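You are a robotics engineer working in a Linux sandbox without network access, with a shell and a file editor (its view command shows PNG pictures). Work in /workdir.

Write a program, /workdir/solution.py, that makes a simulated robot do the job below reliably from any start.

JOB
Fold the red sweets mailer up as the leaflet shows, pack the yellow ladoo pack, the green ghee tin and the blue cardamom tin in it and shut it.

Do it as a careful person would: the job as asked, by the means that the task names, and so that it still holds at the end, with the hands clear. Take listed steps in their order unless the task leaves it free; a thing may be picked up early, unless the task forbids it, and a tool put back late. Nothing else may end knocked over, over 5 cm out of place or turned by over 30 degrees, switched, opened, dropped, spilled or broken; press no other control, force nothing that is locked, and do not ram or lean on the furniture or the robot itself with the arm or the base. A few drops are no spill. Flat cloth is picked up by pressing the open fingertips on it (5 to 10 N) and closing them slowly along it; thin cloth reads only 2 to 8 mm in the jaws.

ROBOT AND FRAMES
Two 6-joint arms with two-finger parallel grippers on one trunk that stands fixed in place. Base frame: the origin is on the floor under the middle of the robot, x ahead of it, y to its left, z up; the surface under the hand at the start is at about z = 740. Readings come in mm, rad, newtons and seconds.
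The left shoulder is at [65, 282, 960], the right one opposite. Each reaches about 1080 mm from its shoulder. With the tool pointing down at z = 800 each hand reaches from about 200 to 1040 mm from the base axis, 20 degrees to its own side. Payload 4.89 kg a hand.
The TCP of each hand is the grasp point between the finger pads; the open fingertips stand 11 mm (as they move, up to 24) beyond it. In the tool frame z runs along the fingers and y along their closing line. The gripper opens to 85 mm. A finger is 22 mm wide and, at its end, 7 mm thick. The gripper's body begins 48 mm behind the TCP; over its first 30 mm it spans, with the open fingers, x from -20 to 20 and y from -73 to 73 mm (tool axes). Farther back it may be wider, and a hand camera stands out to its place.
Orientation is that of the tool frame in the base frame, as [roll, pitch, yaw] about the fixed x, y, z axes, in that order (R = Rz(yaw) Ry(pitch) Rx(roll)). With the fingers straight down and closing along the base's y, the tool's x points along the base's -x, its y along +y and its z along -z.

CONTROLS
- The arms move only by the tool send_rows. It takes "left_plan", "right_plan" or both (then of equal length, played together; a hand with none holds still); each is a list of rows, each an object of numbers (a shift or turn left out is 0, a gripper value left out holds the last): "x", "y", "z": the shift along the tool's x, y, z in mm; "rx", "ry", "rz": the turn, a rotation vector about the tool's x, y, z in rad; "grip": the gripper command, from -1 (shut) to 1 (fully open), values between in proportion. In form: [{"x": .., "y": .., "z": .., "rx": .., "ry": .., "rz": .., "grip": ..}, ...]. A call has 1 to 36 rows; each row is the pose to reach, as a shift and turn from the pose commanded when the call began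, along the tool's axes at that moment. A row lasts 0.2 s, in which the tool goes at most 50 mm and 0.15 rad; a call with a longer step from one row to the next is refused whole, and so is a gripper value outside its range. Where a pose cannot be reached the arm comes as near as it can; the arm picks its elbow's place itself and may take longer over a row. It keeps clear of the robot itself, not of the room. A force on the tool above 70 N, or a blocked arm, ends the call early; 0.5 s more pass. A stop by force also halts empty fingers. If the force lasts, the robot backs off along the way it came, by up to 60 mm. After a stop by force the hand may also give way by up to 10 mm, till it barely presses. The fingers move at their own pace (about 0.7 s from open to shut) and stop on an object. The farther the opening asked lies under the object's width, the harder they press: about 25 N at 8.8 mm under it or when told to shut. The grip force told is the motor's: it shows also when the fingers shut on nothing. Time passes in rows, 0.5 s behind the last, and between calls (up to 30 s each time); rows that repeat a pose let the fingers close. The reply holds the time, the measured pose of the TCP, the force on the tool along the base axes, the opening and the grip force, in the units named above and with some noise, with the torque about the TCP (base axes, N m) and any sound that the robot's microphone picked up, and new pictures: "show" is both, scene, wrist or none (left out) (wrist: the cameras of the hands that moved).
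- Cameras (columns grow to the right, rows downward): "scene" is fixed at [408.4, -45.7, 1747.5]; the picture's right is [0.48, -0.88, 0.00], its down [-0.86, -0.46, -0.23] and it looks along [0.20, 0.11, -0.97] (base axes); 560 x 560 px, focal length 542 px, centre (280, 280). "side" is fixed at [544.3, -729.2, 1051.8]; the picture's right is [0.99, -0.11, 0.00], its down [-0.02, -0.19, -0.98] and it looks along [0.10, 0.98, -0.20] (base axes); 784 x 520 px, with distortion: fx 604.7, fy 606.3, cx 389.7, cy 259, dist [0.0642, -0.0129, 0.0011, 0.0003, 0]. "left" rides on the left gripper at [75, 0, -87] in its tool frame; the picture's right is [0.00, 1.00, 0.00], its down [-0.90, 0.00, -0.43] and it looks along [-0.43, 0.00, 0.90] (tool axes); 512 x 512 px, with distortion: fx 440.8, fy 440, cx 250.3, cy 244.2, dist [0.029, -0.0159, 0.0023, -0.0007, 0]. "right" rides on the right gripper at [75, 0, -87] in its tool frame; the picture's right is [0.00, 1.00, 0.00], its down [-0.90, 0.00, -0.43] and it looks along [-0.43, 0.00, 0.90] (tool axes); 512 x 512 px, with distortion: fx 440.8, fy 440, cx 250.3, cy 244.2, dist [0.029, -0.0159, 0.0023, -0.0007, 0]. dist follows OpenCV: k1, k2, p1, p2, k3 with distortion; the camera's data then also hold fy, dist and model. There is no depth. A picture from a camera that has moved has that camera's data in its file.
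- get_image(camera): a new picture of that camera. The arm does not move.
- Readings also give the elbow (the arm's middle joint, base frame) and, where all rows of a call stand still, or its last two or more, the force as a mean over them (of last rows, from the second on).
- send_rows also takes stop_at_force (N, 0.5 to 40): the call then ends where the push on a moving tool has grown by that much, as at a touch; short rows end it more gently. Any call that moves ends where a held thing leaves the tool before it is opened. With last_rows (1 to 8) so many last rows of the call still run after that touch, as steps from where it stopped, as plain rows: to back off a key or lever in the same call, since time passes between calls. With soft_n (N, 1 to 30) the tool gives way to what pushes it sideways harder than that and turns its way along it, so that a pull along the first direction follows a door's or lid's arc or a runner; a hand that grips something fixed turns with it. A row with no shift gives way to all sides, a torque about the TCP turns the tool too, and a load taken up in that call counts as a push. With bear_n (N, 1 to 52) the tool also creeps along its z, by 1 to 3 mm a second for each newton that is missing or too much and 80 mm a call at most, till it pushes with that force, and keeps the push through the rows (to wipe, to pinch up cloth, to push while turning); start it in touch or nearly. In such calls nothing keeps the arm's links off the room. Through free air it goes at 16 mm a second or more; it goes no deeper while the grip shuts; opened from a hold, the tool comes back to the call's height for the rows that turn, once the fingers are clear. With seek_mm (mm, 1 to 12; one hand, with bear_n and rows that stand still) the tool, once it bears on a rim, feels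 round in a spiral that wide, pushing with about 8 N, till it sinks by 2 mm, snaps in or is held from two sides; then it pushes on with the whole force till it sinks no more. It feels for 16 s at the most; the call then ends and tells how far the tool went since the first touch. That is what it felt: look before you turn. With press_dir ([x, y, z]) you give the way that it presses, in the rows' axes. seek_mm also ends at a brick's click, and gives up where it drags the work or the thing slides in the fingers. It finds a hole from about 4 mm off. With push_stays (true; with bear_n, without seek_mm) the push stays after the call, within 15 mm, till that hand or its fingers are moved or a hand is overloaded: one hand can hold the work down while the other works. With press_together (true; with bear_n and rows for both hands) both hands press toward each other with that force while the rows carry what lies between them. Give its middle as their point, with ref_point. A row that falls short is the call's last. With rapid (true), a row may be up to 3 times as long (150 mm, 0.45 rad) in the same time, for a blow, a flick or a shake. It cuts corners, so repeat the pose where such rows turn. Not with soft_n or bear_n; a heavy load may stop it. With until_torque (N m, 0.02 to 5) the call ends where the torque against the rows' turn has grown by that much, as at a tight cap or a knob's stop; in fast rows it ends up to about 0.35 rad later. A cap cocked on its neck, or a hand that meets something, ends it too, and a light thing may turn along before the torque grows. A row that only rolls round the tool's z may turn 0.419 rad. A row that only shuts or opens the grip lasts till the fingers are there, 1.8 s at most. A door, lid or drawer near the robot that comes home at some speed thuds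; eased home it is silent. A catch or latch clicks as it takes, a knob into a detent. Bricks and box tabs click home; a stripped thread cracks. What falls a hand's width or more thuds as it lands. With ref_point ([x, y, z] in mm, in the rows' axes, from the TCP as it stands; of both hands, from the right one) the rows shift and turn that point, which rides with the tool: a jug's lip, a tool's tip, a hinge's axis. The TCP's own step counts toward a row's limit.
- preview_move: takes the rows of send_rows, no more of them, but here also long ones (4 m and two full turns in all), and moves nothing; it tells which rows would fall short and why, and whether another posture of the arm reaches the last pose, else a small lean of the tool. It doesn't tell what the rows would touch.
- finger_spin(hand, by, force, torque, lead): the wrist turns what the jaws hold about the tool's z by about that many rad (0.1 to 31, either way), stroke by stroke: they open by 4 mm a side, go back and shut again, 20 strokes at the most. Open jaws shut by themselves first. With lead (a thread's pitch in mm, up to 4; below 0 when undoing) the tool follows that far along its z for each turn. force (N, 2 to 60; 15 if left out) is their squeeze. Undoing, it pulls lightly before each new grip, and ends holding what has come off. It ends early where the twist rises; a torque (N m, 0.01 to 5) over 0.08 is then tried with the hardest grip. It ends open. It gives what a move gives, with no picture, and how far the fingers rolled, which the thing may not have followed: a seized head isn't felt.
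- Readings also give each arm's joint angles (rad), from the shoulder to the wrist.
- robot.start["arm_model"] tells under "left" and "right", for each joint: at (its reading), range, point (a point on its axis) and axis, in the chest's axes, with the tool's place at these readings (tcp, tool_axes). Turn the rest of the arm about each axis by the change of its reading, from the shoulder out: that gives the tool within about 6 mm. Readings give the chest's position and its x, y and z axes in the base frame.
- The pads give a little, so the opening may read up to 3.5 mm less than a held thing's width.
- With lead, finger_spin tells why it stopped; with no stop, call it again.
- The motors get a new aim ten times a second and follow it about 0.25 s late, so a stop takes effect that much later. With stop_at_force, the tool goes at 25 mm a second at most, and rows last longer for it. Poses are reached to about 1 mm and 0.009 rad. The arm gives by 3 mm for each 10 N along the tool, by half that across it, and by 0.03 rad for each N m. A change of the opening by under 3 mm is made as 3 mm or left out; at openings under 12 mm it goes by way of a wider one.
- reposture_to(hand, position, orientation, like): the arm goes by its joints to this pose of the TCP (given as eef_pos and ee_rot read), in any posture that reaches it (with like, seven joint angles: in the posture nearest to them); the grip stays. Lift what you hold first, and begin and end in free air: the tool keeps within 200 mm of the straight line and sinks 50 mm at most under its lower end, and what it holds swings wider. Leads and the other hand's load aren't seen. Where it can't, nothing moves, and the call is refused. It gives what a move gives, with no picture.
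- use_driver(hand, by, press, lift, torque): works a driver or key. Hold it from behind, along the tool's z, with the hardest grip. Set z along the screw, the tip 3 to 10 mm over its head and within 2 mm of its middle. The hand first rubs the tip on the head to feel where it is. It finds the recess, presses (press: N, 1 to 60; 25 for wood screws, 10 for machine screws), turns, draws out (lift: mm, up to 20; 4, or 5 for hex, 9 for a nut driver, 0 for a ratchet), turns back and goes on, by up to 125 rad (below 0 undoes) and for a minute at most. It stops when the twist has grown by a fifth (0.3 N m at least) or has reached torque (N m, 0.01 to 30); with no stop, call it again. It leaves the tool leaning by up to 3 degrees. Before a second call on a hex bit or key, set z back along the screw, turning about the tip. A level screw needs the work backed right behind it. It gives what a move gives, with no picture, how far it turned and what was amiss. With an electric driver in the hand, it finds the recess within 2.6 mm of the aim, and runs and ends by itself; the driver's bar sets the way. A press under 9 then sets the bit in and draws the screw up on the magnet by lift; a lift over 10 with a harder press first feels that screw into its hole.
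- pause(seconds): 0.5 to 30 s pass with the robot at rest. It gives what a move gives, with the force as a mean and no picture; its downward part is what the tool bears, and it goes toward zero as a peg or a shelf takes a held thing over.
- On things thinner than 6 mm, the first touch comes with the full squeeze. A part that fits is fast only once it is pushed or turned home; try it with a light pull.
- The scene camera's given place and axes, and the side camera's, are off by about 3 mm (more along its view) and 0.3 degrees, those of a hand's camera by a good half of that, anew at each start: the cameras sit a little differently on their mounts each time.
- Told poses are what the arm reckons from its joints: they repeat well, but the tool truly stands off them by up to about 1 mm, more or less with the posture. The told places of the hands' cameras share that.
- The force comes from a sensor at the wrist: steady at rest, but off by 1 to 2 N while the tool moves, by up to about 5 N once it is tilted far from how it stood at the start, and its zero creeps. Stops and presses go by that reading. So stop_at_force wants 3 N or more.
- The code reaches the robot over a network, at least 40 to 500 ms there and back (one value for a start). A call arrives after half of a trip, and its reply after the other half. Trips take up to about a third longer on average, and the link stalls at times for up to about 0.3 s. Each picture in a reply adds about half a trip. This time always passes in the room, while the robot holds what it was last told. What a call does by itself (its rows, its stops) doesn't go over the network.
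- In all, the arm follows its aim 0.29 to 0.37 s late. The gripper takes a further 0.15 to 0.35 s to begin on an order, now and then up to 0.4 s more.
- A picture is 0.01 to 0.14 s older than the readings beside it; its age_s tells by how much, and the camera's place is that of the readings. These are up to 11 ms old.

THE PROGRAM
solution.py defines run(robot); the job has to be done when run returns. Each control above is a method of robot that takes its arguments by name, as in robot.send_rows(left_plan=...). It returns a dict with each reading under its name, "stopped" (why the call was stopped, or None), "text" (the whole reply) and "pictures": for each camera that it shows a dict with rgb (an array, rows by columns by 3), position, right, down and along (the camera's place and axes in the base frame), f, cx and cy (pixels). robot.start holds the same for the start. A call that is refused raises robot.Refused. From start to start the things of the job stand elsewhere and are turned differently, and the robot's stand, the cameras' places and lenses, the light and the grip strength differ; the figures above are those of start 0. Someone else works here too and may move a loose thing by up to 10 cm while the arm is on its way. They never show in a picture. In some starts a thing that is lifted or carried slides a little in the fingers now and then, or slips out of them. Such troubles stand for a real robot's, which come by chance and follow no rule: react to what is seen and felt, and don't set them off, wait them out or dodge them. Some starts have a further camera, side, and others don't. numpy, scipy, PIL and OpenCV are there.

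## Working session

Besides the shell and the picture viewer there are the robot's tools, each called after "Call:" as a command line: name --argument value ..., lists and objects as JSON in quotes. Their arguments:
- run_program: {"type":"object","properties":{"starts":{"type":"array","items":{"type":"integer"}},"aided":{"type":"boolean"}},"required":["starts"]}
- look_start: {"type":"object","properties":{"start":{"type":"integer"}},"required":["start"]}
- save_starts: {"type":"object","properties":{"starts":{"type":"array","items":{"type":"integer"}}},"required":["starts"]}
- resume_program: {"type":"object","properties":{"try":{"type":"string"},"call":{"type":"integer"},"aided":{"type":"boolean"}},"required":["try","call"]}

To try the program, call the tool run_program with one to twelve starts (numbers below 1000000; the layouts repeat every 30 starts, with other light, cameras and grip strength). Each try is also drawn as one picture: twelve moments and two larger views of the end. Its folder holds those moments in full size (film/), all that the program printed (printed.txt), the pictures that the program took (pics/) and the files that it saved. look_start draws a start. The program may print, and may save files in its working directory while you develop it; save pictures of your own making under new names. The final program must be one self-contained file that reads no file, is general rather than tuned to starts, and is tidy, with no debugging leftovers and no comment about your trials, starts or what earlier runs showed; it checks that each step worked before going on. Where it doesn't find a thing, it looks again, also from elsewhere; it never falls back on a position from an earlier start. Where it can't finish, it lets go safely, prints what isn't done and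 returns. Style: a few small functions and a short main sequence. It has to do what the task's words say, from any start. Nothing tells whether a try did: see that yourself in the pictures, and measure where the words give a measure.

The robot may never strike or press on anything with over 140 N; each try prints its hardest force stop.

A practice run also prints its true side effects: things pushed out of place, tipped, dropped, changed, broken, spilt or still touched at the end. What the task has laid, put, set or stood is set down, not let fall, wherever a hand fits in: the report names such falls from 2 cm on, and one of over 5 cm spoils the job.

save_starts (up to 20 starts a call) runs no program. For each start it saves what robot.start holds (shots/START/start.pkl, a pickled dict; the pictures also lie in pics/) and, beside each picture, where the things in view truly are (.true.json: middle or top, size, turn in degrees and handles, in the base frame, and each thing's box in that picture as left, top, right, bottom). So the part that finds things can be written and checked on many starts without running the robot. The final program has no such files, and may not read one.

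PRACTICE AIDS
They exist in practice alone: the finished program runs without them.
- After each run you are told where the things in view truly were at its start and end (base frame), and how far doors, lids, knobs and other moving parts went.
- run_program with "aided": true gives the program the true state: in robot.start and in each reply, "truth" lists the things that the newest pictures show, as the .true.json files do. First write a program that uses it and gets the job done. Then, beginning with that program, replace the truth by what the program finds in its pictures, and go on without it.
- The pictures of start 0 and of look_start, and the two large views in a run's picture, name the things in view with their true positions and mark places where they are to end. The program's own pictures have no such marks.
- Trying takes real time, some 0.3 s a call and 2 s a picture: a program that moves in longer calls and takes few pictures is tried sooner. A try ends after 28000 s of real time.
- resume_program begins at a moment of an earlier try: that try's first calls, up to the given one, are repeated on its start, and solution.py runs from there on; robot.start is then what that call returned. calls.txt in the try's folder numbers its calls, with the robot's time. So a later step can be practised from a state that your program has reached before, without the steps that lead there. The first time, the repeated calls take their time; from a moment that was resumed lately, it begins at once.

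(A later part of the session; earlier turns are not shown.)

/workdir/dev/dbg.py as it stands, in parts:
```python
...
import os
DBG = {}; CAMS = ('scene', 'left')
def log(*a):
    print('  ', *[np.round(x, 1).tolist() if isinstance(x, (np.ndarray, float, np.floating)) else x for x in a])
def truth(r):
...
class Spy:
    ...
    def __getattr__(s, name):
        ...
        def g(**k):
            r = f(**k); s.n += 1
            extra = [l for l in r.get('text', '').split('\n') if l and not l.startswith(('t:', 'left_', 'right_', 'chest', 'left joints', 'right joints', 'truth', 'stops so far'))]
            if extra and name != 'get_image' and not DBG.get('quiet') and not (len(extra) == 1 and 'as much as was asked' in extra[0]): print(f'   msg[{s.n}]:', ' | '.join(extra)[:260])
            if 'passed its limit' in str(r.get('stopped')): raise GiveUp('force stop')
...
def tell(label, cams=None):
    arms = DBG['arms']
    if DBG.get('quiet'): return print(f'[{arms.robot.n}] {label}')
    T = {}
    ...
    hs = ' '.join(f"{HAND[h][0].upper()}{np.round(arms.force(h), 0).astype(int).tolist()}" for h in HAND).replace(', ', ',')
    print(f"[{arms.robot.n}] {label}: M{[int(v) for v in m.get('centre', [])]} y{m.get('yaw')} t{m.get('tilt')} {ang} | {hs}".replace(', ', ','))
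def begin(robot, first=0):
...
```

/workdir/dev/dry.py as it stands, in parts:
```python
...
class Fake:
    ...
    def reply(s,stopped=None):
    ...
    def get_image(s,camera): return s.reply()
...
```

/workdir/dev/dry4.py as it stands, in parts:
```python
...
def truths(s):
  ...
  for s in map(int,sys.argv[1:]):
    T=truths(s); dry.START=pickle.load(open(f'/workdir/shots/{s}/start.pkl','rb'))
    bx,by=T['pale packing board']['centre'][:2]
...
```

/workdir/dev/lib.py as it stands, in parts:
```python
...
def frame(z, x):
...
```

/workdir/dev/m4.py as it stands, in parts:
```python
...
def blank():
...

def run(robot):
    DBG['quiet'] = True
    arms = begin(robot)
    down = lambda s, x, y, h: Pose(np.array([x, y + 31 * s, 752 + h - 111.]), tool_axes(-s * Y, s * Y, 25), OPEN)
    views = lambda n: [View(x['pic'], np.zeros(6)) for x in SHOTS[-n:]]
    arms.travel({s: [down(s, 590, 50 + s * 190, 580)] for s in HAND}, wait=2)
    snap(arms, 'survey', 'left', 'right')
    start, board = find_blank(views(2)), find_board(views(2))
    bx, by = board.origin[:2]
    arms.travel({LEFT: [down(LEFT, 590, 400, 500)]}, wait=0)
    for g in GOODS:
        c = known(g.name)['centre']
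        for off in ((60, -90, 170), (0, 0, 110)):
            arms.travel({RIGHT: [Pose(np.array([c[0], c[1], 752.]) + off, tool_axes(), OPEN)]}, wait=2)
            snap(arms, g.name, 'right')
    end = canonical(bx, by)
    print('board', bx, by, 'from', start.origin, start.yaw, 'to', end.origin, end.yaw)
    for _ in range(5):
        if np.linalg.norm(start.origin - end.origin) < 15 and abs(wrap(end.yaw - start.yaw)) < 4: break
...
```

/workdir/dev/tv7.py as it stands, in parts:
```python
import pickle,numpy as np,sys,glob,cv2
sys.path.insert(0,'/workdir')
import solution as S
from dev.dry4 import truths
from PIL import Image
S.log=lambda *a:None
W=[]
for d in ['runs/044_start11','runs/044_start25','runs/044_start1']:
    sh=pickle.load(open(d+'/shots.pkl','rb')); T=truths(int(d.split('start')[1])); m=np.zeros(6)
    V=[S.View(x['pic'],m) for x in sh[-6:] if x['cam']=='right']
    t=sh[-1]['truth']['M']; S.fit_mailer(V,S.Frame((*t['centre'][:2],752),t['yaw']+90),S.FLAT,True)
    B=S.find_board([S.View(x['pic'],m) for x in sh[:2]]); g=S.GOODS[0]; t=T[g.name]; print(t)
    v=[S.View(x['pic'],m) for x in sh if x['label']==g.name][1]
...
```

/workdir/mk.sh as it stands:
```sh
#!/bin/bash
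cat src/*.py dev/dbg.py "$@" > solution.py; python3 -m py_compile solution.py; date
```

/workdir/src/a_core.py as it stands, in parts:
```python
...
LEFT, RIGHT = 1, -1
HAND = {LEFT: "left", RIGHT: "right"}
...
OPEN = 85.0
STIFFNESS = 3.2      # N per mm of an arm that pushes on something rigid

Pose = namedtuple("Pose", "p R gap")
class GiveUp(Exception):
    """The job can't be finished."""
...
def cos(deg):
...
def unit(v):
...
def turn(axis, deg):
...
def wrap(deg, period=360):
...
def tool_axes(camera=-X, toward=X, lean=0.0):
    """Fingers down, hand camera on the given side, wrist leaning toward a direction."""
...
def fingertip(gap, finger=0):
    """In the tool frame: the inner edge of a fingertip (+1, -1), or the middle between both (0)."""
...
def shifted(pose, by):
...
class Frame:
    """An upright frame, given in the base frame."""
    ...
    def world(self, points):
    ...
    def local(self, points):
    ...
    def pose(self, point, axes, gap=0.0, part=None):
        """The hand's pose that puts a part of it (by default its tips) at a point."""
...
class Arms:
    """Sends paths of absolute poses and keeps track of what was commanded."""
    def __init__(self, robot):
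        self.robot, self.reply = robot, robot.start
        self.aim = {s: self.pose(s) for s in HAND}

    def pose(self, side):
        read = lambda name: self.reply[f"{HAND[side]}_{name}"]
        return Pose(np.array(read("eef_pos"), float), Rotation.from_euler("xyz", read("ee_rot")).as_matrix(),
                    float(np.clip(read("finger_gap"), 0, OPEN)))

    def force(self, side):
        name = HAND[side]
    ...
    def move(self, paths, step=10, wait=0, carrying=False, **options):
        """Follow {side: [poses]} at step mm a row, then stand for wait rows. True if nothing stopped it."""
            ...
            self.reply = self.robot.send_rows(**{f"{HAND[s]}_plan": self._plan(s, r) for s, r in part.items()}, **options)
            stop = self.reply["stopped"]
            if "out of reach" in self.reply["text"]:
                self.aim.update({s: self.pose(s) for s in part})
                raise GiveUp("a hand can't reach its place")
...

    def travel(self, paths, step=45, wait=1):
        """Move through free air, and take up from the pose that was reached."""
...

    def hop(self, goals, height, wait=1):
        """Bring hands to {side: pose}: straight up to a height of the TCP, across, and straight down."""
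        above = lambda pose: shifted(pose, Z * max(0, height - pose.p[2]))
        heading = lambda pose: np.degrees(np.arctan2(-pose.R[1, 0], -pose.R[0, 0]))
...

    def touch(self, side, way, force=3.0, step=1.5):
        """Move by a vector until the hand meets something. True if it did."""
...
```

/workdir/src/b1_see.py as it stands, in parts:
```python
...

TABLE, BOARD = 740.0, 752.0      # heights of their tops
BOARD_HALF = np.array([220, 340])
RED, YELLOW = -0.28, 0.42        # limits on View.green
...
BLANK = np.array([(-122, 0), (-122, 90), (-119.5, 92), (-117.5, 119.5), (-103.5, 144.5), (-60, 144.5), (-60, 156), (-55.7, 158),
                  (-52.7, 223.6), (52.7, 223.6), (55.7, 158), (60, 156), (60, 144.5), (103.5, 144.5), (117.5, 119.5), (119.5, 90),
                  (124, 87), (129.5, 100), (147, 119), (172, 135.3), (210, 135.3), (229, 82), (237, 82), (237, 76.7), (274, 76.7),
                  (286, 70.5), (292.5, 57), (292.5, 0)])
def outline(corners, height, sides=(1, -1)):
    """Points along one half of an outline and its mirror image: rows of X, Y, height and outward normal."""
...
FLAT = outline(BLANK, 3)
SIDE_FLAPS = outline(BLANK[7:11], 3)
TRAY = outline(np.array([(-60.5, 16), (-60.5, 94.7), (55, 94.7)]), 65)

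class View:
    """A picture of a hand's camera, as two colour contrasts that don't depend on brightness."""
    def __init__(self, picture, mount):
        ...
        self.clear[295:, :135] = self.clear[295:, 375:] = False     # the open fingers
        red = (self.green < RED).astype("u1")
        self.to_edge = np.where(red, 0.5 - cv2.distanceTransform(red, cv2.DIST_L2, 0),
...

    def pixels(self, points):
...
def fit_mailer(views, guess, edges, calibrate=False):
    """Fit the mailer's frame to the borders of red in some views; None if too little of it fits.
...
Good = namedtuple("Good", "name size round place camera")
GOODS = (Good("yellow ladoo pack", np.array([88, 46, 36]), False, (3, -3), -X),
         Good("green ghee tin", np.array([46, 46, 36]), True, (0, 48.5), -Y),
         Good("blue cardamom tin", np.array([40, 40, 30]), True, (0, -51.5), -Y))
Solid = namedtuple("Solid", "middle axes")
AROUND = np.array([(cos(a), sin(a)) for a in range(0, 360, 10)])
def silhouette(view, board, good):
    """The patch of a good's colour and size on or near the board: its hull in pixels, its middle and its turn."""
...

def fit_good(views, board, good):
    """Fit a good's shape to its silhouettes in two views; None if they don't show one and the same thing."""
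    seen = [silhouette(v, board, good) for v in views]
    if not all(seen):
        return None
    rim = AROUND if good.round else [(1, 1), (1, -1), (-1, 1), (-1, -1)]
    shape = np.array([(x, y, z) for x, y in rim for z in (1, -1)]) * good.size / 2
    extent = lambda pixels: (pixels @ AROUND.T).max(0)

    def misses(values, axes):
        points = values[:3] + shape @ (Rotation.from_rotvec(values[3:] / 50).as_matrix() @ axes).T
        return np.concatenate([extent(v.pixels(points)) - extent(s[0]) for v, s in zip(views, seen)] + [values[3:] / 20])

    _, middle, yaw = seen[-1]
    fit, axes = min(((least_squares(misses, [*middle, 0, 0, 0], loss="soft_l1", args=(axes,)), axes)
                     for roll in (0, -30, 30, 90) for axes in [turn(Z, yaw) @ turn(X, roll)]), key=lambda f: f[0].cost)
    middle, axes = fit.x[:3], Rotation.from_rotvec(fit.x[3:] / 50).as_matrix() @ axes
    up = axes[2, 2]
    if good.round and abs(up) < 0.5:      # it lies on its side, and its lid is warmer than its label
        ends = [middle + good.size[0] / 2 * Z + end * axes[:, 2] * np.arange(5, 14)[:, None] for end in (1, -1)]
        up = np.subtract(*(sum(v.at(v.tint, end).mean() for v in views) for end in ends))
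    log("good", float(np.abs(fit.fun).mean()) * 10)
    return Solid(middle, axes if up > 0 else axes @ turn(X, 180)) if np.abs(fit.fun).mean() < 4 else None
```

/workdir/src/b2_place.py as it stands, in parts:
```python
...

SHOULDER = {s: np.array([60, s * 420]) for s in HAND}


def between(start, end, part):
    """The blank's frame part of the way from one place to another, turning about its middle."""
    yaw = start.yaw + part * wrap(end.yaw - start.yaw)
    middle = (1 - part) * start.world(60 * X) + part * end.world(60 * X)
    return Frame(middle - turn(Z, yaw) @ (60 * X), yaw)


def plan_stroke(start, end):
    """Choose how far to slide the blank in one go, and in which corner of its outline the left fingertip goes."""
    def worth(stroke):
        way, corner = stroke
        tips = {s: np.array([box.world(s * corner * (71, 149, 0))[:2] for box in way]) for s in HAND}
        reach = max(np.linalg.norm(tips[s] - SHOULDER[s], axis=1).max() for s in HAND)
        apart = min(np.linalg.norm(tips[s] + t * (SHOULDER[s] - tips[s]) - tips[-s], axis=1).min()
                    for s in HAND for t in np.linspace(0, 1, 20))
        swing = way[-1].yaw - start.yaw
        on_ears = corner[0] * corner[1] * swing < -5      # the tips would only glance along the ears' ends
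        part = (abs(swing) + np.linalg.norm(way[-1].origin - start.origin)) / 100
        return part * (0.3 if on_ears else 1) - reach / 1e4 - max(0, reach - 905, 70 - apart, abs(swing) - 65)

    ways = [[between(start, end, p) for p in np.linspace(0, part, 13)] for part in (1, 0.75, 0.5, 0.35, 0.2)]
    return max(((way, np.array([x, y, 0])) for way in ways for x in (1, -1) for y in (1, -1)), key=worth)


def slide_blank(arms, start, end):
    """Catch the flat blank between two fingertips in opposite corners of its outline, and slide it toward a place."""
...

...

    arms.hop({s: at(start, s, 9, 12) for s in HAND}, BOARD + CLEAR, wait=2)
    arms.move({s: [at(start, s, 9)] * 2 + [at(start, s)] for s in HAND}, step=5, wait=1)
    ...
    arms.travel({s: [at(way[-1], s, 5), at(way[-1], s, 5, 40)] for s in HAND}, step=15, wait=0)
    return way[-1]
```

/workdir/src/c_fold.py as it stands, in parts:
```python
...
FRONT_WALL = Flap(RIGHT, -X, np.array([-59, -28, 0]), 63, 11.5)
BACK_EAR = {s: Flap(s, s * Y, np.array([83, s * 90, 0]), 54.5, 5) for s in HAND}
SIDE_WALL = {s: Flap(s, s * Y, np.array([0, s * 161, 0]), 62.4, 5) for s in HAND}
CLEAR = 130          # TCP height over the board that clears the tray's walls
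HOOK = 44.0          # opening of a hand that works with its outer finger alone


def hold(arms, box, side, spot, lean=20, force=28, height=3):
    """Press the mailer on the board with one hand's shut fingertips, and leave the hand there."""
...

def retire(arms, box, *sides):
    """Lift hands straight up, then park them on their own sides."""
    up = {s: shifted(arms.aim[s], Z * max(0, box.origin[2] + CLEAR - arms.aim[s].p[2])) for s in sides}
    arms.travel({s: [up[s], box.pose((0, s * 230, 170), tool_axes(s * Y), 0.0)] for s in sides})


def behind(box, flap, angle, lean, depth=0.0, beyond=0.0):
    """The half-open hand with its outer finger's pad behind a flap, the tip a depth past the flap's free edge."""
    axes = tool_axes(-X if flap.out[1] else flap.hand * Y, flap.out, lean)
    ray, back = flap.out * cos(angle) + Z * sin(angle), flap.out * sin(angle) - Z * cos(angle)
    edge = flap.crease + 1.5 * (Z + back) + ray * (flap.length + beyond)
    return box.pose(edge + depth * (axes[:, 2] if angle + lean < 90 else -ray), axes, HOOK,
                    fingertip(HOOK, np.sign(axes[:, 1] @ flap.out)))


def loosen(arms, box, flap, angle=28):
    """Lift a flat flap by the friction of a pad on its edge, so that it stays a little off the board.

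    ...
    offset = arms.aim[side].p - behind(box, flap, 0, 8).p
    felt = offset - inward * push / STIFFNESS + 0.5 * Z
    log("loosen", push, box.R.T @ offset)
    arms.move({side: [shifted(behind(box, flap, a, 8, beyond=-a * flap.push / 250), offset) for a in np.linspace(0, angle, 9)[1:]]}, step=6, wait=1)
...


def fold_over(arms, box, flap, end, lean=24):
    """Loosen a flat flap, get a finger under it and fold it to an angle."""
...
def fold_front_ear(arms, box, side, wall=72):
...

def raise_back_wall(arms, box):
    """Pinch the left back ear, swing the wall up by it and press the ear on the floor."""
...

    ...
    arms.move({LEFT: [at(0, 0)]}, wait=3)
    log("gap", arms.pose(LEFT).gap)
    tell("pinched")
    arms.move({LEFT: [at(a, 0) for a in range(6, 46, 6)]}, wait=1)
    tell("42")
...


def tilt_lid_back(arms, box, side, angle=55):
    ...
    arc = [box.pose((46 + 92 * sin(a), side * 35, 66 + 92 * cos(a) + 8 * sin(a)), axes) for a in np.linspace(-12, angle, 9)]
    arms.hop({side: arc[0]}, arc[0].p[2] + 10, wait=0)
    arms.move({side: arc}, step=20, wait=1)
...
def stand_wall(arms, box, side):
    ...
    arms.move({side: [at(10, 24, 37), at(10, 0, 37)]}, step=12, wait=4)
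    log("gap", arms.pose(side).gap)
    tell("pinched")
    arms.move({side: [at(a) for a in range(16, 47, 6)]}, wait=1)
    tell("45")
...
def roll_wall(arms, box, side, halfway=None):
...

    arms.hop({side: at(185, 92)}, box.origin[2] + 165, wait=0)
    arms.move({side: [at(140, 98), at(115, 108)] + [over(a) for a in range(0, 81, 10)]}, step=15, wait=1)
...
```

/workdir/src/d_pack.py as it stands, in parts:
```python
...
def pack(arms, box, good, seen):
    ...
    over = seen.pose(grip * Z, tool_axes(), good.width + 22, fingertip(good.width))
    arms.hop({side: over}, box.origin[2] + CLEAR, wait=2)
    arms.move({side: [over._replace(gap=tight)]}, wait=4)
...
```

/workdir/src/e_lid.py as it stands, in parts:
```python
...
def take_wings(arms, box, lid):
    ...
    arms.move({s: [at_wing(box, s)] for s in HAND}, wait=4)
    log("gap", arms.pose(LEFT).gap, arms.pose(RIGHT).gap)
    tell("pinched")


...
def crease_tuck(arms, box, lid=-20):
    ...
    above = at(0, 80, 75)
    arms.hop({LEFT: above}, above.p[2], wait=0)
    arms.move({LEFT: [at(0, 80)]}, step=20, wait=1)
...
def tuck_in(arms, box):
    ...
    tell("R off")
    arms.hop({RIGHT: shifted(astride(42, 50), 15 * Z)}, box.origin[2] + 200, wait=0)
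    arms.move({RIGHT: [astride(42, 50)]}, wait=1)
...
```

View /workdir/v/a.png

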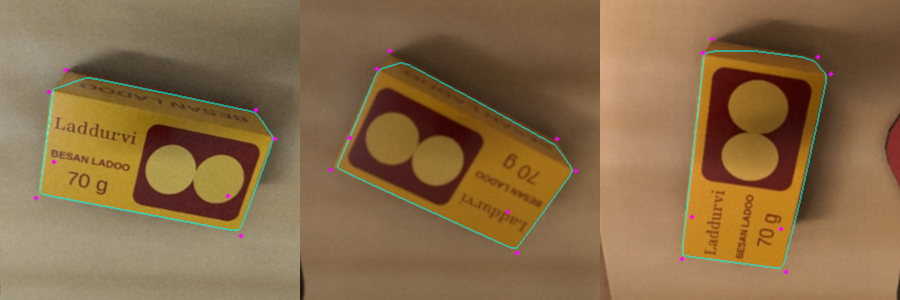

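```bash
cd /workdir && grep -v msg runs/036_start0/printed.txt | cut -c1-200 | tail -30; grep -h "heard" runs/03[24]_start0/printed.txt | cut -c1-200; python3 - <<'E'
import sys; sys.path.insert(0,'/workdir')
from dev.dry4 import truths
T=truths(5)
for k,t in T.items():
    if not k.startswith('M '): print(k,t['centre'],t['size'])
print(sys.version)
E
```

```text
[286] box: M[609,217,753] y-84.0 t0 lbe=90 liw=87 low=90 lwt=93 lid=-21 riw=86 row=90 rwt=93 | L[0,0,0] R[-1,1,-1]
   gap 45.7 9.8
[292] over: M[609,217,753] y-84.0 t0 bw=89 fw=89 lbe=90 liw=87 low=90 lwt=93 lid=-21 riw=86 row=90 rwt=93 | L[0,0,0] R[-1,1,0]
   down [3.0, -2.6, 26.7] [-0.4, -0.2, -0.8]
[298] box: M[609,217,753] y-84.0 t0 lbe=90 liw=87 low=90 lwt=93 lid=-21 riw=86 row=90 rwt=93 | L[0,0,0] R[-1,1,-1]
   [3.8, -2.4, 21.0] 0
   gap 44.6 19.0
[304] over: M[609,217,753] y-84.0 t0 bw=89 fw=89 lbe=90 liw=87 low=90 lwt=93 lid=-21 riw=86 row=90 rwt=93 | L[0,0,0] R[-1,0,0]
   down [0.4, 48.3, 26.8] [-1.2, 0.5, 0.0]
[310] box: M[609,217,753] y-84.0 t0 lbe=90 liw=87 low=90 lwt=93 lid=-21 riw=86 row=90 rwt=93 | L[0,0,0] R[-1,0,-2]
   [-0.8, 49.4, 21.0] 0
   gap 39.6 18.4
[316] over: M[609,217,753] y-84.0 t0 bw=89 fw=89 liw=87 low=90 lwt=93 lid=-21 rbe=90 rfe=90 riw=86 row=90 rwt=93 | L[0,0,1] R[0,0,0]
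   down [0.5, -51.5, 21.6] [-0.6, -0.3, 0.8]
[322] box: M[609,217,753] y-84.0 t0 liw=87 low=90 lwt=93 rbe=90 rfe=90 riw=86 row=90 rwt=93 | L[0,0,2] R[-1,0,-1]
   [-0.5, -52.2, 18.0] 0
[327] end: M[609,217,753] y-84.0 t0 lbe=90 liw=87 low=90 lwt=93 lid=-21 rbe=90 rfe=90 riw=86 row=90 rwt=93 | L[0,0,1] R[-1,0,-2]
   msg[208]: heard: click, click
   msg[277]: heard: click, click | stopped in row 6 (right hand): the force on the tool changed by as much as was asked; the commanded pose now lies on the row's line, as far along as the tool got
M [439.0, 138.0, 753.0] [186.0, 118.0, 3.0]
yellow ladoo pack [607.0, -160.0, 770.0] [88.0, 46.0, 36.0]
green ghee tin [496.0, -148.0, 770.0] [46.0, 46.0, 36.0]
blue cardamom tin [432.0, -302.0, 759.0] [40.0, 40.0, 30.0]
pale packing board [522.0, 64.0, 746.0] [680.0, 440.0, 12.0]
3.13.15 (main, Aug  5 2026, 12:25:43) [GCC 15.3.0]
```

```bash
cd /workdir && cp -r src dev/src_v2 && git mv 2>/dev/null; cd src && mv b1_see.py b_see.py && mv b2_place.py c_place.py && mv c_fold.py d_fold.py && rm d_pack.py && mv e_lid.py f_lid.py && cd .. && python3 - <<'E'
import re
def sub(fn, old, new):
    s=open(fn).read(); assert s.count(old)==1,(fn,old,s.count(old)); open(fn,'w').write(s.replace(old,new))
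A='src/a_core.py'
sub(A,'''STIFFNESS = 3.2 ''','''CLEAR = 130          # TCP height over the board that clears the tray's walls
TABLE, BOARD = 740.0, 752.0      # heights of their tops
STIFFNESS = 3.2 ''')
sub(A,'''        self.aim = {s: self.pose(s) for s in HAND}

''','''        self.aim = {s: self.pose(s) for s in HAND}
        self.mount = {s: np.zeros(6) for s in HAND}      # corrections to the hand cameras: shift, and turn in mrad
        self.clicks = 0

    def look(self, side):
        return View(self.robot.get_image(camera=HAND[side])["pictures"][HAND[side]], self.mount[side])

''')
sub(A,'''            stop = self.reply["stopped"]
''','''            stop = self.reply["stopped"]
            self.clicks += self.reply["text"].count("click")
''')
sub(A,'''    def hop(self, goals, height, wait=1):
        """Bring hands to {side: pose}: straight up to a height of the TCP, across, and straight down."""
        above = lambda pose: shifted(pose, Z * max(0, height - pose.p[2]))''','''    def hop(self, goals, height=CLEAR, wait=1):
        """Bring hands to {side: pose}: straight up to a height over the board, across, and straight down."""
        above = lambda pose: shifted(pose, Z * max(0, BOARD + height - pose.p[2]))''')
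B='src/b_see.py'
sub(B,'''TABLE, BOARD = 740.0, 752.0      # heights of their tops
''','')
sub(B,'''SIDE_FLAPS = outline(BLANK[7:11], 3)
''','''SIDE_FLAP = {s: outline(BLANK[7:11], 3, [s]) for s in HAND}
''')
sub(B,'''        red = (self.green < RED).astype("u1")''','''        self.red = red = (self.green < RED).astype("u1")''')
s=open(B).read()
i=s.index('def fit_good(')
s=s[:i]+'''def fit_good(views, board, good):
    """Fit a good's shape to its silhouettes in two views; None if they don't show one and the same thing."""
    seen = [silhouette(v, board, good) for v in views]
    if not all(seen):
        return None
    rim = AROUND if good.round else [(1, 1), (1, -1), (-1, 1), (-1, -1)]
    shape = np.array([(x, y, z) for x, y in rim for z in (1, -1)]) * good.size / 2
    extent = lambda pixels: (pixels @ AROUND.T).max(0)
    _, middle, yaw = seen[-1]

    def fit(roll, free):
        def solid(values):
            shift, spin = np.split(values * free, 2)
            return Solid(middle + shift, Rotation.from_rotvec(spin / 50).as_matrix() @ turn(Z, yaw) @ turn(X, roll))

        def misses(values):
            points = solid(values).middle + shape @ solid(values).axes.T
            off = np.concatenate([extent(v.pixels(points)) - extent(s[0]) - 1.3 for v, s in zip(views, seen)])
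            return np.append(np.where(off > 0, off / 2, off), values / 30)      # shade and glare only shrink a silhouette

        best = least_squares(misses, np.zeros(6), loss="soft_l1")
        return np.abs(best.fun).mean(), solid(best.x)

    miss, (middle, axes) = min([fit(0, (1, 1, 0, 0, 0, 1))] + [(m + 0.8, s) for m, s in (fit(r, 1) for r in (0, -30, 30, 90))],
                               key=lambda f: f[0])
    up = axes[2, 2]
    if good.round and abs(up) < 0.5:      # it lies on its side, and its lid is warmer than its label
        ends = [middle + good.size[0] / 2 * Z + end * axes[:, 2] * np.arange(5, 14)[:, None] for end in (1, -1)]
        up = np.subtract(*(sum(v.at(v.tint, end).mean() for v in views) for end in ends))
    log("good", miss * 10, middle, np.degrees(np.arccos(min(1, abs(axes[2, 2])))))
    return Solid(middle, axes if up > 0 else axes @ turn(X, 180)) if miss < 4 else None
'''
open(B,'w').write(s)

C='src/c_place.py'
sub(C,'''SHOULDER = {s: np.array([60, s * 420]) for s in HAND}

''','''SHOULDER = {s: np.array([60, s * 420]) for s in HAND}


def overhead(side, place, height):
    """The pose in which a hand's camera looks straight down on a place."""
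    return Pose(np.array([place[0], place[1] + 31 * side, BOARD + height - 111]), tool_axes(-side * Y, side * Y, 25), OPEN)


def survey(arms, find, name):
    """Look down on the table with both hands' cameras, from more places if need be, till a thing is found."""
    for x, y in ((590, 50), (520, 150), (660, 100)):
        arms.hop({s: overhead(s, (x, y + 190 * s), 580) for s in HAND}, wait=2)
        if found := find([arms.look(s) for s in HAND]):
            return found
    raise GiveUp(f"the {name} was not found")


def calibrate(arms, box):
    """Correct the mounts of both hands' cameras by three views each of the flat blank. Returns its frame."""
    views = {s: [] for s in HAND}
    for x, y, camera in ((30, 170, -Y), (0, 150, -X), (0, 230, Y)):
        arms.hop({s: box.pose((x, s * y, 170), tool_axes(camera * (1, s, 1)), OPEN) for s in HAND}, wait=2)
        for s in HAND:
            views[s].append(arms.look(s))
    return fit_mailer(views[LEFT], box, FLAT, calibrate=True) and fit_mailer(views[RIGHT], box, FLAT, calibrate=True)

''')
sub(C,"arms.hop({s: at(start, s, 9, 12) for s in HAND}, BOARD + CLEAR, wait=2)","arms.hop({s: at(start, s, 9, 12) for s in HAND}, wait=2)")
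sub(C,'''    return way[-1]
''','''

def lay_square(arms, board):
    """Bring the blank, lid away from the robot, to where both hands reach all its flaps. Returns its frame."""
    far = np.interp(board.origin[0], (524, 684), (0, 1))
    x = board.origin[0] - 62 - 18 * far
    place = Frame((x, min(board.origin[1] + 80, x / 2), BOARD), 8 * far)
    box = survey(arms, find_blank, "mailer")
    make_room(arms, board, [between(box, place, part).world(SWEPT) for part in np.linspace(0, 1, 13)] + [place.world(WORK_ZONE)])
    for _ in range(8):
        if np.linalg.norm(box.origin - place.origin) > 12 or abs(wrap(box.yaw - place.yaw)) > 4:
            slide_blank(arms, box, place)
        elif box := calibrate(arms, box):
            return box
        box = survey(arms, find_blank, "mailer")
    raise GiveUp("the blank can't be laid square")
''')

open('src/e_pack.py','w').write('''

# ---------------------------------------------------------------- moving the goods

# In the mailer's frame: what the blank covers as it slides, with a margin, and where the right hand works on it.
SWEPT = np.array([(x, s * y, 0) for s in HAND for x, y in ((-150, 165), (-75, 255), (75, 255), (235, 165), (325, 95))[::s]])
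WORK_ZONE = np.array([(-215, 300, 0), (-215, -60, 0), (-175, -175, 0), (-70, -235, 0), (-40, -325, 0), (40, -325, 0),
                      (70, -250, 0), (125, -250, 0), (135, -195, 0), (330, -195, 0), (330, 300, 0)])


def spot_goods(arms, board, goods):
    """Look down on the board's right end, from more places if need be, till some goods are seen. Returns their places by name."""
    spots = {}
    for x, y in ((0, -350), (-40, -480), (60, -250), (-80, -250)):
        arms.hop({RIGHT: overhead(RIGHT, board.world((x, y, 0)), 500)}, wait=2)
        view = arms.look(RIGHT)
        spots = {good.name: seen[1][:2] for good in goods if (seen := silhouette(view, board, good))} | spots
        if len(spots) == len(goods):
            return spots
    raise GiveUp("the " + " and the ".join(good.name for good in goods if good.name not in spots) + " can't be seen")


def locate(arms, board, good):
    """Measure how a good stands or lies, by two close views."""
    for _ in range(3):
        spot, views = spot_goods(arms, board, [good])[good.name], []
        for camera in (-X, -Y):
            arms.hop({RIGHT: Pose(np.array([*spot, BOARD + 110]), tool_axes(camera), OPEN)}, 110, wait=2)
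            views.append(arms.look(RIGHT))
        keep(good, views)
        if seen := fit_good(views, board, good):
            return seen
    raise GiveUp(f"the {good.name} can't be made out")


def holds(arms, good):
    return -3.2 < arms.pose(RIGHT).gap - good.size[1] < 4


def take(arms, good, seen):
    """Grip a good by its top. Returns where its middle is in the hand, and the hand's lean against it; None if it was missed."""
    up, width = seen.axes[:, 2], good.size[1]
    tilt, toward = np.degrees(np.arccos(min(up[2], 1))), unit(up * (1, 1, 0) + 1e-6 * Y)
    camera = -toward if good.round else turn(np.cross(toward, Z), tilt) @ seen.axes[:, 0]
    axes = tool_axes(camera * (-1 if camera[0] > 0 and tilt < 60 else 1), toward, min(tilt, 60))
    middle = fingertip(width) - (good.size[2] / 2 - 17 + 7 * (tilt > 60)) * Z
    above = Pose(seen.middle - axes @ (middle + 40 * Z), axes, width + 16)
    arms.hop({RIGHT: above}, 110)
    if not arms.touch(RIGHT, 40 * axes[:, 2], 5, step=5):
        arms.move({RIGHT: [arms.aim[RIGHT]._replace(gap=width - 5)]}, wait=3)
        log("gap", arms.pose(RIGHT).gap)
        if holds(arms, good):
            return middle, turn(Y, max(0, tilt - 60))
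        arms.move({RIGHT: [arms.aim[RIGHT]._replace(gap=width + 16)]}, wait=3)
    arms.travel({RIGHT: [above]})
    return None


def put(arms, good, held, frame, place):
    """Stand the held good on a place of a frame, by touch, and open the jaws. False if it was lost on the way."""
    middle, lean = held
    down = frame.pose(place + good.size[2] / 2 * Z, tool_axes(good.camera) @ lean, good.size[1] - 5, middle)
    arms.hop({RIGHT: shifted(down, 55 * Z)})
    tell("over")
    if not holds(arms, good):
        return False
    arms.move({RIGHT: [shifted(down, 20 * Z)]}, wait=1)
    arms.touch(RIGHT, -28 * Z, 3, step=3)
    log("down", arms.pose(RIGHT).p - down.p, arms.force(RIGHT))
    let_go(arms, RIGHT, good.size[1] + 7, 40)
    tell("put")
    return True


def clearance(spot, zones):
    return min(-cv2.pointPolygonTest(zone[:, :2].astype("f4"), tuple(map(float, spot)), True) for zone in zones)


def radius(good):
    return good.size[0] / 2 if good.round else np.hypot(*good.size[:2]) / 2


def park(arms, board, good, others, zones):
    """Stand a good on the nearest place of the board that is clear of the others and of some zones."""
    spots = spot_goods(arms, board, others)

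    def cost(place):
        spot = board.world(place)[:2]
        room = min([clearance(spot, zones) - 8] + [np.linalg.norm(spot - spots[g.name]) - radius(g) - 35 for g in others])
        return np.linalg.norm(spot - seen.middle[:2]) + 100 * max(0, radius(good) - room, np.linalg.norm(spot - SHOULDER[RIGHT]) - 860)

    half = BOARD_HALF - good.size[:2] / 2 - 12
    places = [np.array([x, y, 0]) for x in np.linspace(-half[0], half[0], 37) for y in np.linspace(-half[1], 0, 31)]
    for _ in range(4):
        seen = locate(arms, board, good)
        if (held := take(arms, good, seen)) and put(arms, good, held, board, min(places, key=cost)):
            return
    raise GiveUp(f"the {good.name} can't be taken")


def make_room(arms, board, zones):
    """Move the goods out of some zones."""
    spots = spot_goods(arms, board, GOODS)
    for good in GOODS:
        log("room", clearance(spots[good.name], zones) - radius(good))
        if clearance(spots[good.name], zones) < radius(good):
            park(arms, board, good, [g for g in GOODS if g is not good], zones)


def pack(arms, board, box, good, others):
    """Stand a good at its place in the tray. Returns the tray's frame."""
    top = np.column_stack([AROUND * good.size[:2] / 3, np.full(len(AROUND), good.size[2])]) + good.place
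    for _ in range(5):
        seen = locate(arms, board, good)
        if seen.axes[2, 2] < cos(8):
            park(arms, board, good, others, [box.world(WORK_ZONE)])
        elif held := take(arms, good, seen):
            past_wing = box.pose((-15, -215, CLEAR), tool_axes(good.camera), good.size[1] - 5, np.zeros(3))
            arms.hop({RIGHT: past_wing}, wait=0)
            put(arms, good, held, box, good.place)
            box, view = sight(arms, box, RIGHT, TRAY)
            log("covered", view.at(view.red, box.world(top)).mean() * 100)
            if view.at(view.red, box.world(top)).mean() < 0.7:
                return box
    raise GiveUp(f"the {good.name} is not packed")
''')
sub(B,'''False, (3, -3), -X)''','''False, (3, -3, 3), -X)''')
sub(B,'''(0, 48.5), -Y''','''(0, 48.5, 3), -Y''')
sub(B,'''(0, -51.5), -Y''','''(0, -51.5, 3), -Y''')

D='src/d_fold.py'
sub(D,'''CLEAR = 130          # TCP height over the board that clears the tray's walls
''','')
s=open(D).read()
s=s.replace(', box.origin[2] + CLEAR, wait',', wait').replace('box.origin[2] + 165','165').replace('arc[0].p[2] + 10','arc[0].p[2] + 10 - BOARD')
open(D,'w').write(s)
sub(D,'''def retire(arms, box, *sides):
    """Lift hands straight up, then park them on their own sides."""
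    up = {s: shifted(arms.aim[s], Z * max(0, box.origin[2] + CLEAR - arms.aim[s].p[2])) for s in sides}
    arms.travel({s: [up[s], box.pose((0, s * 230, 170), tool_axes(s * Y), 0.0)] for s in sides})
''','''def retire(arms, box, *sides):
    """Lift hands straight up, then park them on their own sides."""
    arms.hop({s: box.pose((0, s * 230, 170), tool_axes(s * Y), arms.aim[s].gap, fingertip(OPEN)) for s in sides}, wait=0)


def sight(arms, box, side, edges=None):
    """Measure the mailer from a hand's own side, by some edges or else by its flat side flap. Returns its frame and the view."""
    retire(arms, box, side)
    for x, y in ((0, 230), (-30, 250), (20, 270)):
        arms.travel({side: [box.pose((x, side * y, 170), tool_axes(side * Y), OPEN)]}, wait=3)
        view = arms.look(side)
        keep(box, [view])
        if seen := fit_mailer([view], box, SIDE_FLAP[side] if edges is None else edges):
            compare(seen)
            return seen, view
    raise GiveUp("the mailer is no longer where it was")
''')
sub(D,'''    felt = offset - inward * push / STIFFNESS + 0.5 * Z
''','''    felt = np.clip(offset - inward * push / STIFFNESS + 0.5 * Z, -3, 3)
''')
sub(D,'''    log("gap", arms.pose(LEFT).gap)
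    tell("pinched")
    arms.move({LEFT: [at(a, 0) for a in range(6, 46, 6)]}, wait=1)''','''    check_pinch(arms, "left back ear", LEFT)
    arms.move({LEFT: [at(a, 0) for a in range(6, 46, 6)]}, wait=1)''')
sub(D,'''    log("gap", arms.pose(side).gap)
    tell("pinched")
    arms.move({side: [at(a) for a in range(16, 47, 6)]}, wait=1)''','''    check_pinch(arms, "side wall", side)
    arms.move({side: [at(a) for a in range(16, 47, 6)]}, wait=1)''')
sub(D,'''def raise_back_wall(''','''def check_pinch(arms, name, *sides):
    log("gap", *[arms.pose(s).gap for s in sides])
    tell("pinched")
    if min(arms.pose(s).gap for s in sides) < 1.5:
        raise GiveUp(f"the fingers missed the {name}")


def raise_back_wall(''')
open(D,'a').write('''

def fold_flap(arms, box, side, name, spot, fold):
    """Fold a flap, again if need be, till a spot that it covered no longer shows red. Returns the mailer's frame."""
    for _ in range(3):
        fold(box)
        box, view = sight(arms, box, side)
        if view.at(view.red, box.world([spot]))[0] < 0.5:
            return box
    raise GiveUp(f"the {name} doesn't stay folded")


def fold_ears(arms, box, side):
    box = fold_flap(arms, box, side, "front ear", (-68, side * 128, 30), lambda box: fold_front_ear(arms, box, side))
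    return fold_flap(arms, box, side, "back ear", (83, side * 125, 3), lambda box: fold_over(arms, box, BACK_EAR[side], 170))


def fold_ends(arms, box):
    """Raise the front and back walls and turn their ears in. The right hand is left holding them by the right ears."""
    hold(arms, box, LEFT, (35, 14), 28)
    box, _ = sight(arms, box, RIGHT)
    box = fold_flap(arms, box, RIGHT, "front wall", (-114, -28, 3), lambda box: fold_over(arms, box, FRONT_WALL, 142))
    box = fold_ears(arms, box, RIGHT)
    retire(arms, box, LEFT)
    hold(arms, box, RIGHT, (30, -25))
    box = fold_ears(arms, sight(arms, box, LEFT)[0], LEFT)
    hold(arms, box, RIGHT, (-8, -30), 15)
    raise_back_wall(arms, sight(arms, box, LEFT)[0])
    tilt_lid_back(arms, box, RIGHT)
    press_ears(arms, sight(arms, box, RIGHT)[0], RIGHT)
    let_go(arms, LEFT)
    return sight(arms, box, LEFT)[0]


def fold_sides(arms, box):
    """Roll both side walls over the ears and lock them. Returns the tray's frame."""
    stand_wall(arms, box, LEFT)
    roll_wall(arms, box, LEFT, lambda: ease(arms, RIGHT))
    retire(arms, box, LEFT, RIGHT)
    hold(arms, box, LEFT, (0, 22), 15)
    box, _ = sight(arms, box, RIGHT)
    stand_wall(arms, box, RIGHT)
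    roll_wall(arms, box, RIGHT)
    retire(arms, box, LEFT, RIGHT)
    return sight(arms, box, RIGHT, TRAY)[0]
''')
F='src/f_lid.py'
s=open(F).read()
s=s.replace('above.p[2], wait','above.p[2] - BOARD, wait').replace('box.origin[2] + 200','200')
s=s.replace('''    log("gap", arms.pose(LEFT).gap, arms.pose(RIGHT).gap)
    tell("pinched")
''','''    check_pinch(arms, "wings", LEFT, RIGHT)
''').replace('''    log("gap", arms.pose(LEFT).gap)
    tell("pinched")
''','''    check_pinch(arms, "tuck flap", LEFT)
''')
s+='''

def slide_tray(arms, start, end):
    """Pinch the tray's left wall and slide it to a place."""
    at = lambda box, gap, z=52: box.pose((-10, 89.7, z), tool_axes(), gap)
    arms.hop({LEFT: at(start, 30)})
    arms.move({LEFT: [at(start, 7)]}, wait=3)
    check_pinch(arms, "left wall", LEFT)
    arms.move({LEFT: [at(end, 7)]}, wait=2)
    tell("slid")
    let_go(arms, LEFT, 30, 30)


def shut_lid(arms, box):
    """Bring the tray between the arms, fold the lid's flaps and shut it."""
    place = Frame((555, 120, BOARD), 0)
    retire(arms, place, RIGHT)
    slide_tray(arms, sight(arms, box, LEFT, TRAY)[0], place)
    box, _ = sight(arms, place, LEFT, TRAY)
    crease_tuck(arms, box)
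    box, _ = sight(arms, box, LEFT, TRAY)
    take_wings(arms, box, -18)
    sink_wings(arms, box)
    tuck_in(arms, box)
    retire(arms, box, LEFT, RIGHT)
'''
open(F,'w').write(s)

# debug helpers
G='dev/dbg.py'
s=open(G).read()
s=s.replace("DBG = {}; CAMS = ('scene', 'left')\n","""import pickle
DBG = {}; CAMS = ('scene',); KEPT = []
def out(*a):
    with open('log.txt', 'a') as f: print(*a, file=f)
def keep(what, views):
    KEPT.append(dict(n=DBG['arms'].robot.n, what=what.name if hasattr(what, 'name') else (what.origin, what.yaw), pics=[v.picture for v in views], mount=views[0].mount.copy(), truth=DBG.get('last')))
def compare(box):
    m = (DBG.get('last') or {}).get('M')
    if m: log('error', box.origin[:2] - m['centre'][:2], wrap(box.yaw - m['yaw'] - 90))
def dump():
    pickle.dump(KEPT, open('kept.pkl', 'wb'))
""")
s=s.replace("    print('  ', *[","    out('  ', *[").replace("print(f'   msg","out(f'   msg").replace("return print(f'[{arms","return out(f'[{arms").replace('    print(f"[{arms','    out(f"[{arms')
s=s.replace("r = f(**k); s.n += 1\n","r = f(**k); s.n += name != 'get_image'\n            if name == 'get_image': DBG['last'] = truth(r)\n")
open(G,'w').write(s)
open('dev/m5.py','w').write('''

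def run(robot):
    arms = begin(robot)
    try:
        board = survey(arms, find_board, "board")
        box = lay_square(arms, board); out('== square', arms.reply['t'])
        box = fold_ends(arms, box); out('== ends', arms.reply['t'])
        box = fold_sides(arms, box); out('== sides', arms.reply['t'])
        for k, good in enumerate(GOODS):
            box = pack(arms, board, box, good, GOODS[k + 1:]); out('== packed', arms.reply['t'])
        shut_lid(arms, box)
        tell('end', ('scene', 'left', 'right'))
    except GiveUp as why:
        print("not done:", why); tell('gave up')
    finally:
        dump()
''')
E
grep -n "s.n" dev/dbg.py | head; head -5 runs/036_start0/calls.txt; grep -c . runs/036_start0/calls.txt; grep -c get_image runs/036_start0/calls.txt; ./mk.sh dev/m5.py
```

```text
17:    out('  ', *[np.round(x, 1).tolist() if isinstance(x, (np.ndarray, float, np.floating)) else x for x in a])
21:    def __init__(s, robot): s.r = robot; s.n = 0; s.start = robot.start; s.Refused = getattr(robot, 'Refused', Exception)
25:            r = f(**k); s.n += name != 'get_image'
28:            if extra and name != 'get_image' and not DBG.get('quiet') and not (len(extra) == 1 and 'as much as was asked' in extra[0]): out(f'   msg[{s.n}]:', ' | '.join(extra)[:260])
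1 0.1 s get_image
2 3.7 s send_rows
3 6.7 s send_rows
4 8.4 s send_rows
5 10.2 s send_rows
327
138
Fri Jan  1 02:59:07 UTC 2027
```

```bash
cd /workdir && sed -i "s/s.n += name != 'get_image'/s.n += 1/" dev/dbg.py && sed -i 's/return middle, turn(Y, max(0, tilt - 60))/return middle, turn(Y, min(0, 60 - tilt))/' src/e_pack.py && cat > dev/dry6.py <<'E'
"""whole program, dry, with stubbed vision: python3 -m dev.dry6 starts..."""
import sys; sys.path.insert(0,'/workdir')
import numpy as np, solution as S, pickle
from dev import dry
from dev.dry4 import truths
O={k:getattr(S,k) for k in ('slide_blank','put','slide_tray','take')}
class V:
    red=None
    def at(s,*a): return np.zeros(1)
def go(s):
    T=truths(s); dry.START=pickle.load(open(f'/workdir/shots/{s}/start.pkl','rb'))
    b=T['pale packing board']; board=S.Frame((*b['centre'][:2],752),S.wrap(b['yaw']+90,180))
    st={'box':S.Frame((*T['M']['centre'][:2],752),T['M']['yaw']+90),'n':0,'moves':[]}
    G={}
    for g in S.GOODS:
        t=T[g.name]; G[g.name]=S.Solid(np.array(t['centre'],float),S.turn(S.X,t['tilt'])@S.turn(S.Z,t['yaw']))
    S.Arms.look=lambda *a:V(); S.find_board=lambda v:board; S.find_blank=lambda v:st['box']; S.fit_mailer=lambda *a,**k:st['box']
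    S.silhouette=lambda v,b,g:(0,G[g.name].middle,0); S.fit_good=lambda v,b,g:G[g.name]; S.holds=lambda *a:True
    S.keep=S.compare=S.dump=S.out=lambda *a:None
    def slide(arms,a,b): O['slide_blank'](arms,a,b); st['box']=S.plan_stroke(a,b)[0][-1]; st['n']+=1
    def tray(arms,a,b): O['slide_tray'](arms,a,b); st['box']=b
    def put(arms,g,held,fr,pl):
        O['put'](arms,g,held,fr,pl); new=S.Solid(fr.world(pl+g.size[2]/2*S.Z),fr.R)
        if fr is board: st['moves'].append(f"{g.name.split()[1]}{np.round(board.local(G[g.name].middle)[:2]).astype(int).tolist()}>{np.round(pl[:2]).astype(int).tolist()}")
        G[g.name]=new; return True
    S.slide_blank=slide; S.put=put; S.slide_tray=tray
    t0=S.Arms.touch
    S.Arms.touch=lambda self,side,way,force=3,step=1.5:(self.move({side:[S.shifted(self.aim[side],way)]},step) and False) if force==5 else t0(self,side,way,force,step)
    res=dry.dry(*board.origin[:2],0,0,0,show=False); S.Arms.touch=t0
    print(s,board.origin[:2],'strokes',st['n'],*st['moves'])
    for k,v in res.items():
        v=[x for x in v if float(x.split('=')[1].split('(')[0])<LIM]
        if v: print('      ',k,*v)
LIM=5
for s in (map(int,sys.argv[1:]) if sys.argv[1:] else range(30)): go(s)
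E
./mk.sh dev/m5.py && time python3 -m dev.dry6 0 5 8 14
```

```text
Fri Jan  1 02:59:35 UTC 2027
0 [684. 145.] strokes 1 ghee[11, -133]>[113, -152]
       fold_sides>roll_wall arms=0(box/link)
5 [522.  64.] strokes 1 ghee[-26, -212]>[-10, -274] cardamom[-90, -366]>[-94, -308]
       fold_sides>roll_wall arms=0(box/link)
8 [524.   0.] strokes 1 ladoo[-138, -351]>[-137, -305]
       fold_sides>roll_wall arms=0(box/link)
14 [624. 100.] strokes 2 cardamom[-119, -178]>[-146, -205]
       fold_sides>roll_wall arms=0(box/link)
real	0m2.453s
user	0m2.295s
sys	0m0.297s
```

```bash
cd /workdir && python3 -m dev.dry6 | grep -v "roll_wall arms=0(box/link)$"
```

```text
0 [684. 145.] strokes 1 ghee[11, -133]>[113, -152]
1 [545. 159.] strokes 1 ladoo[81, -260]>[91, -295] cardamom[-143, -146]>[-178, -185]Traceback (most recent call last):
  File "<frozen runpy>", line 203, in _run_module_as_main
  File "<frozen runpy>", line 88, in _run_code
  File "/workdir/dev/dry6.py", line 35, in <module>
    for s in (map(int,sys.argv[1:]) if sys.argv[1:] else range(30)): go(s)
                                                                     ~~^^^
  File "/workdir/dev/dry6.py", line 12, in go
    b=T['pale packing board']; board=S.Frame((*b['centre'][:2],752),S.wrap(b['yaw']+90,180))
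      ~^^^^^^^^^^^^^^^^^^^^^^
KeyError: 'pale packing board'
```

```bash
cd /workdir && python3 - <<'E'
import sys; sys.path.insert(0,'/workdir')
from dev.dry4 import truths
import glob
for s in range(30):
    T=truths(s); print(s,[k for k in T if not k.startswith('M ')] if len([k for k in T if not k.startswith('M ')])!=5 else '', end=' | ')
print(glob.glob('shots/2/pics/*'))
E
```

```text
0  | 1  | 2 ['M', 'yellow ladoo pack', 'green ghee tin', 'blue cardamom tin'] | 3  | 4 ['M', 'yellow ladoo pack', 'green ghee tin', 'blue cardamom tin'] | 5  | 6  | 7  | 8  | 9  | 10  | 11  | 12 ['M', 'yellow ladoo pack', 'green ghee tin', 'blue cardamom tin', 'teal t-shirt', 'pale packing board'] | 13 ['M', 'yellow ladoo pack', 'green ghee tin', 'blue cardamom tin'] | 14  | 15  | 16  | 17  | 18 ['M', 'yellow ladoo pack', 'green ghee tin', 'blue cardamom tin'] | 19  | 20  | 21  | 22  | 23  | 24 ['M', 'yellow ladoo pack', 'green ghee tin', 'blue cardamom tin', 'teal t-shirt', 'mailer leaflet'] | 25 ['M', 'yellow ladoo pack', 'green ghee tin', 'blue cardamom tin', 'pale packing board', 'teal t-shirt', 'mailer leaflet'] | 26 ['M', 'yellow ladoo pack', 'green ghee tin', 'blue cardamom tin', 'teal t-shirt', 'pale packing board'] | 27 ['M', 'yellow ladoo pack', 'green ghee tin', 'blue cardamom tin'] | 28  | 29 ['M', 'yellow ladoo pack', 'green ghee tin', 'blue cardamom tin'] | ['shots/2/pics/000_scene.png', 'shots/2/pics/000_left.json', 'shots/2/pics/000_left.png', 'shots/2/pics/000_side.true.json', 'shots/2/pics/000_scene.json', 'shots/2/pics/000_scene.true.json', 'shots/2/pics/000_right.true.json', 'shots/2/pics/000_right.png', 'shots/2/pics/000_left.true.json', 'shots/2/pics/000_side.json', 'shots/2/pics/000_right.json', 'shots/2/pics/000_side.png']
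```

```bash
cd /workdir && sed -i "s/    b=T\['pale packing board'\];/    if 'pale packing board' not in T: return\n    b=T['pale packing board'];/" dev/dry6.py && python3 -m dev.dry6 | grep -v "roll_wall arms=0(box/link)$"
```

```text
0 [684. 145.] strokes 1 ghee[11, -133]>[113, -152]
1 [545. 159.] strokes 1 ladoo[81, -260]>[91, -295] cardamom[-143, -146]>[-178, -185]
3 [524. 150.] strokes 1
5 [522.  64.] strokes 1 ghee[-26, -212]>[-10, -274] cardamom[-90, -366]>[-94, -308]
6 [578. 116.] strokes 1
7 [581. 198.] strokes 1 ladoo[-133, -263]>[-164, -254] ghee[-133, -361]>[-134, -305]
8 [524.   0.] strokes 1 ladoo[-138, -351]>[-137, -305]
9 [632.  43.] strokes 1 cardamom[-117, -201]>[-136, -216]
10 [580.  73.] strokes 1 cardamom[3, -220]>[-84, -287]
11 [634. 110.] strokes 1 ghee[-25, -208]>[-21, -274] cardamom[71, -353]>[73, -308]
12 [524. 150.] strokes 1 ghee[18, -159]>[31, -203] ladoo[-11, -359]>[-9, -305]
14 [624. 100.] strokes 2 cardamom[-119, -178]>[-146, -205]
15 [524.   0.] strokes 2 cardamom[-124, -220]>[-157, -216]
17 [524. 150.] strokes 1 ghee[43, -358]>[41, -305]
20 [581. 148.] strokes 1 ladoo[63, -152]>[64, -224] ghee[-77, -355]>[-72, -305]
21 [674. 128.] strokes 1 ladoo[63, -156]>[73, -214] ghee[-130, -203]>[-134, -214] cardamom[-84, -111]>[-84, -277]
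22 [530.  69.] strokes 1
23 [684.  77.] strokes 1
25 [534. 163.] strokes 1 ghee[-21, -356]>[-21, -305]
26 [574.  50.] strokes 1 ladoo[28, -239]>[46, -254] ghee[24, -362]>[21, -305]
28 [581. 150.] strokes 1 ladoo[110, -179]>[118, -193] ghee[-58, -189]>[-134, -234] cardamom[-9, -359]>[-10, -308]
```

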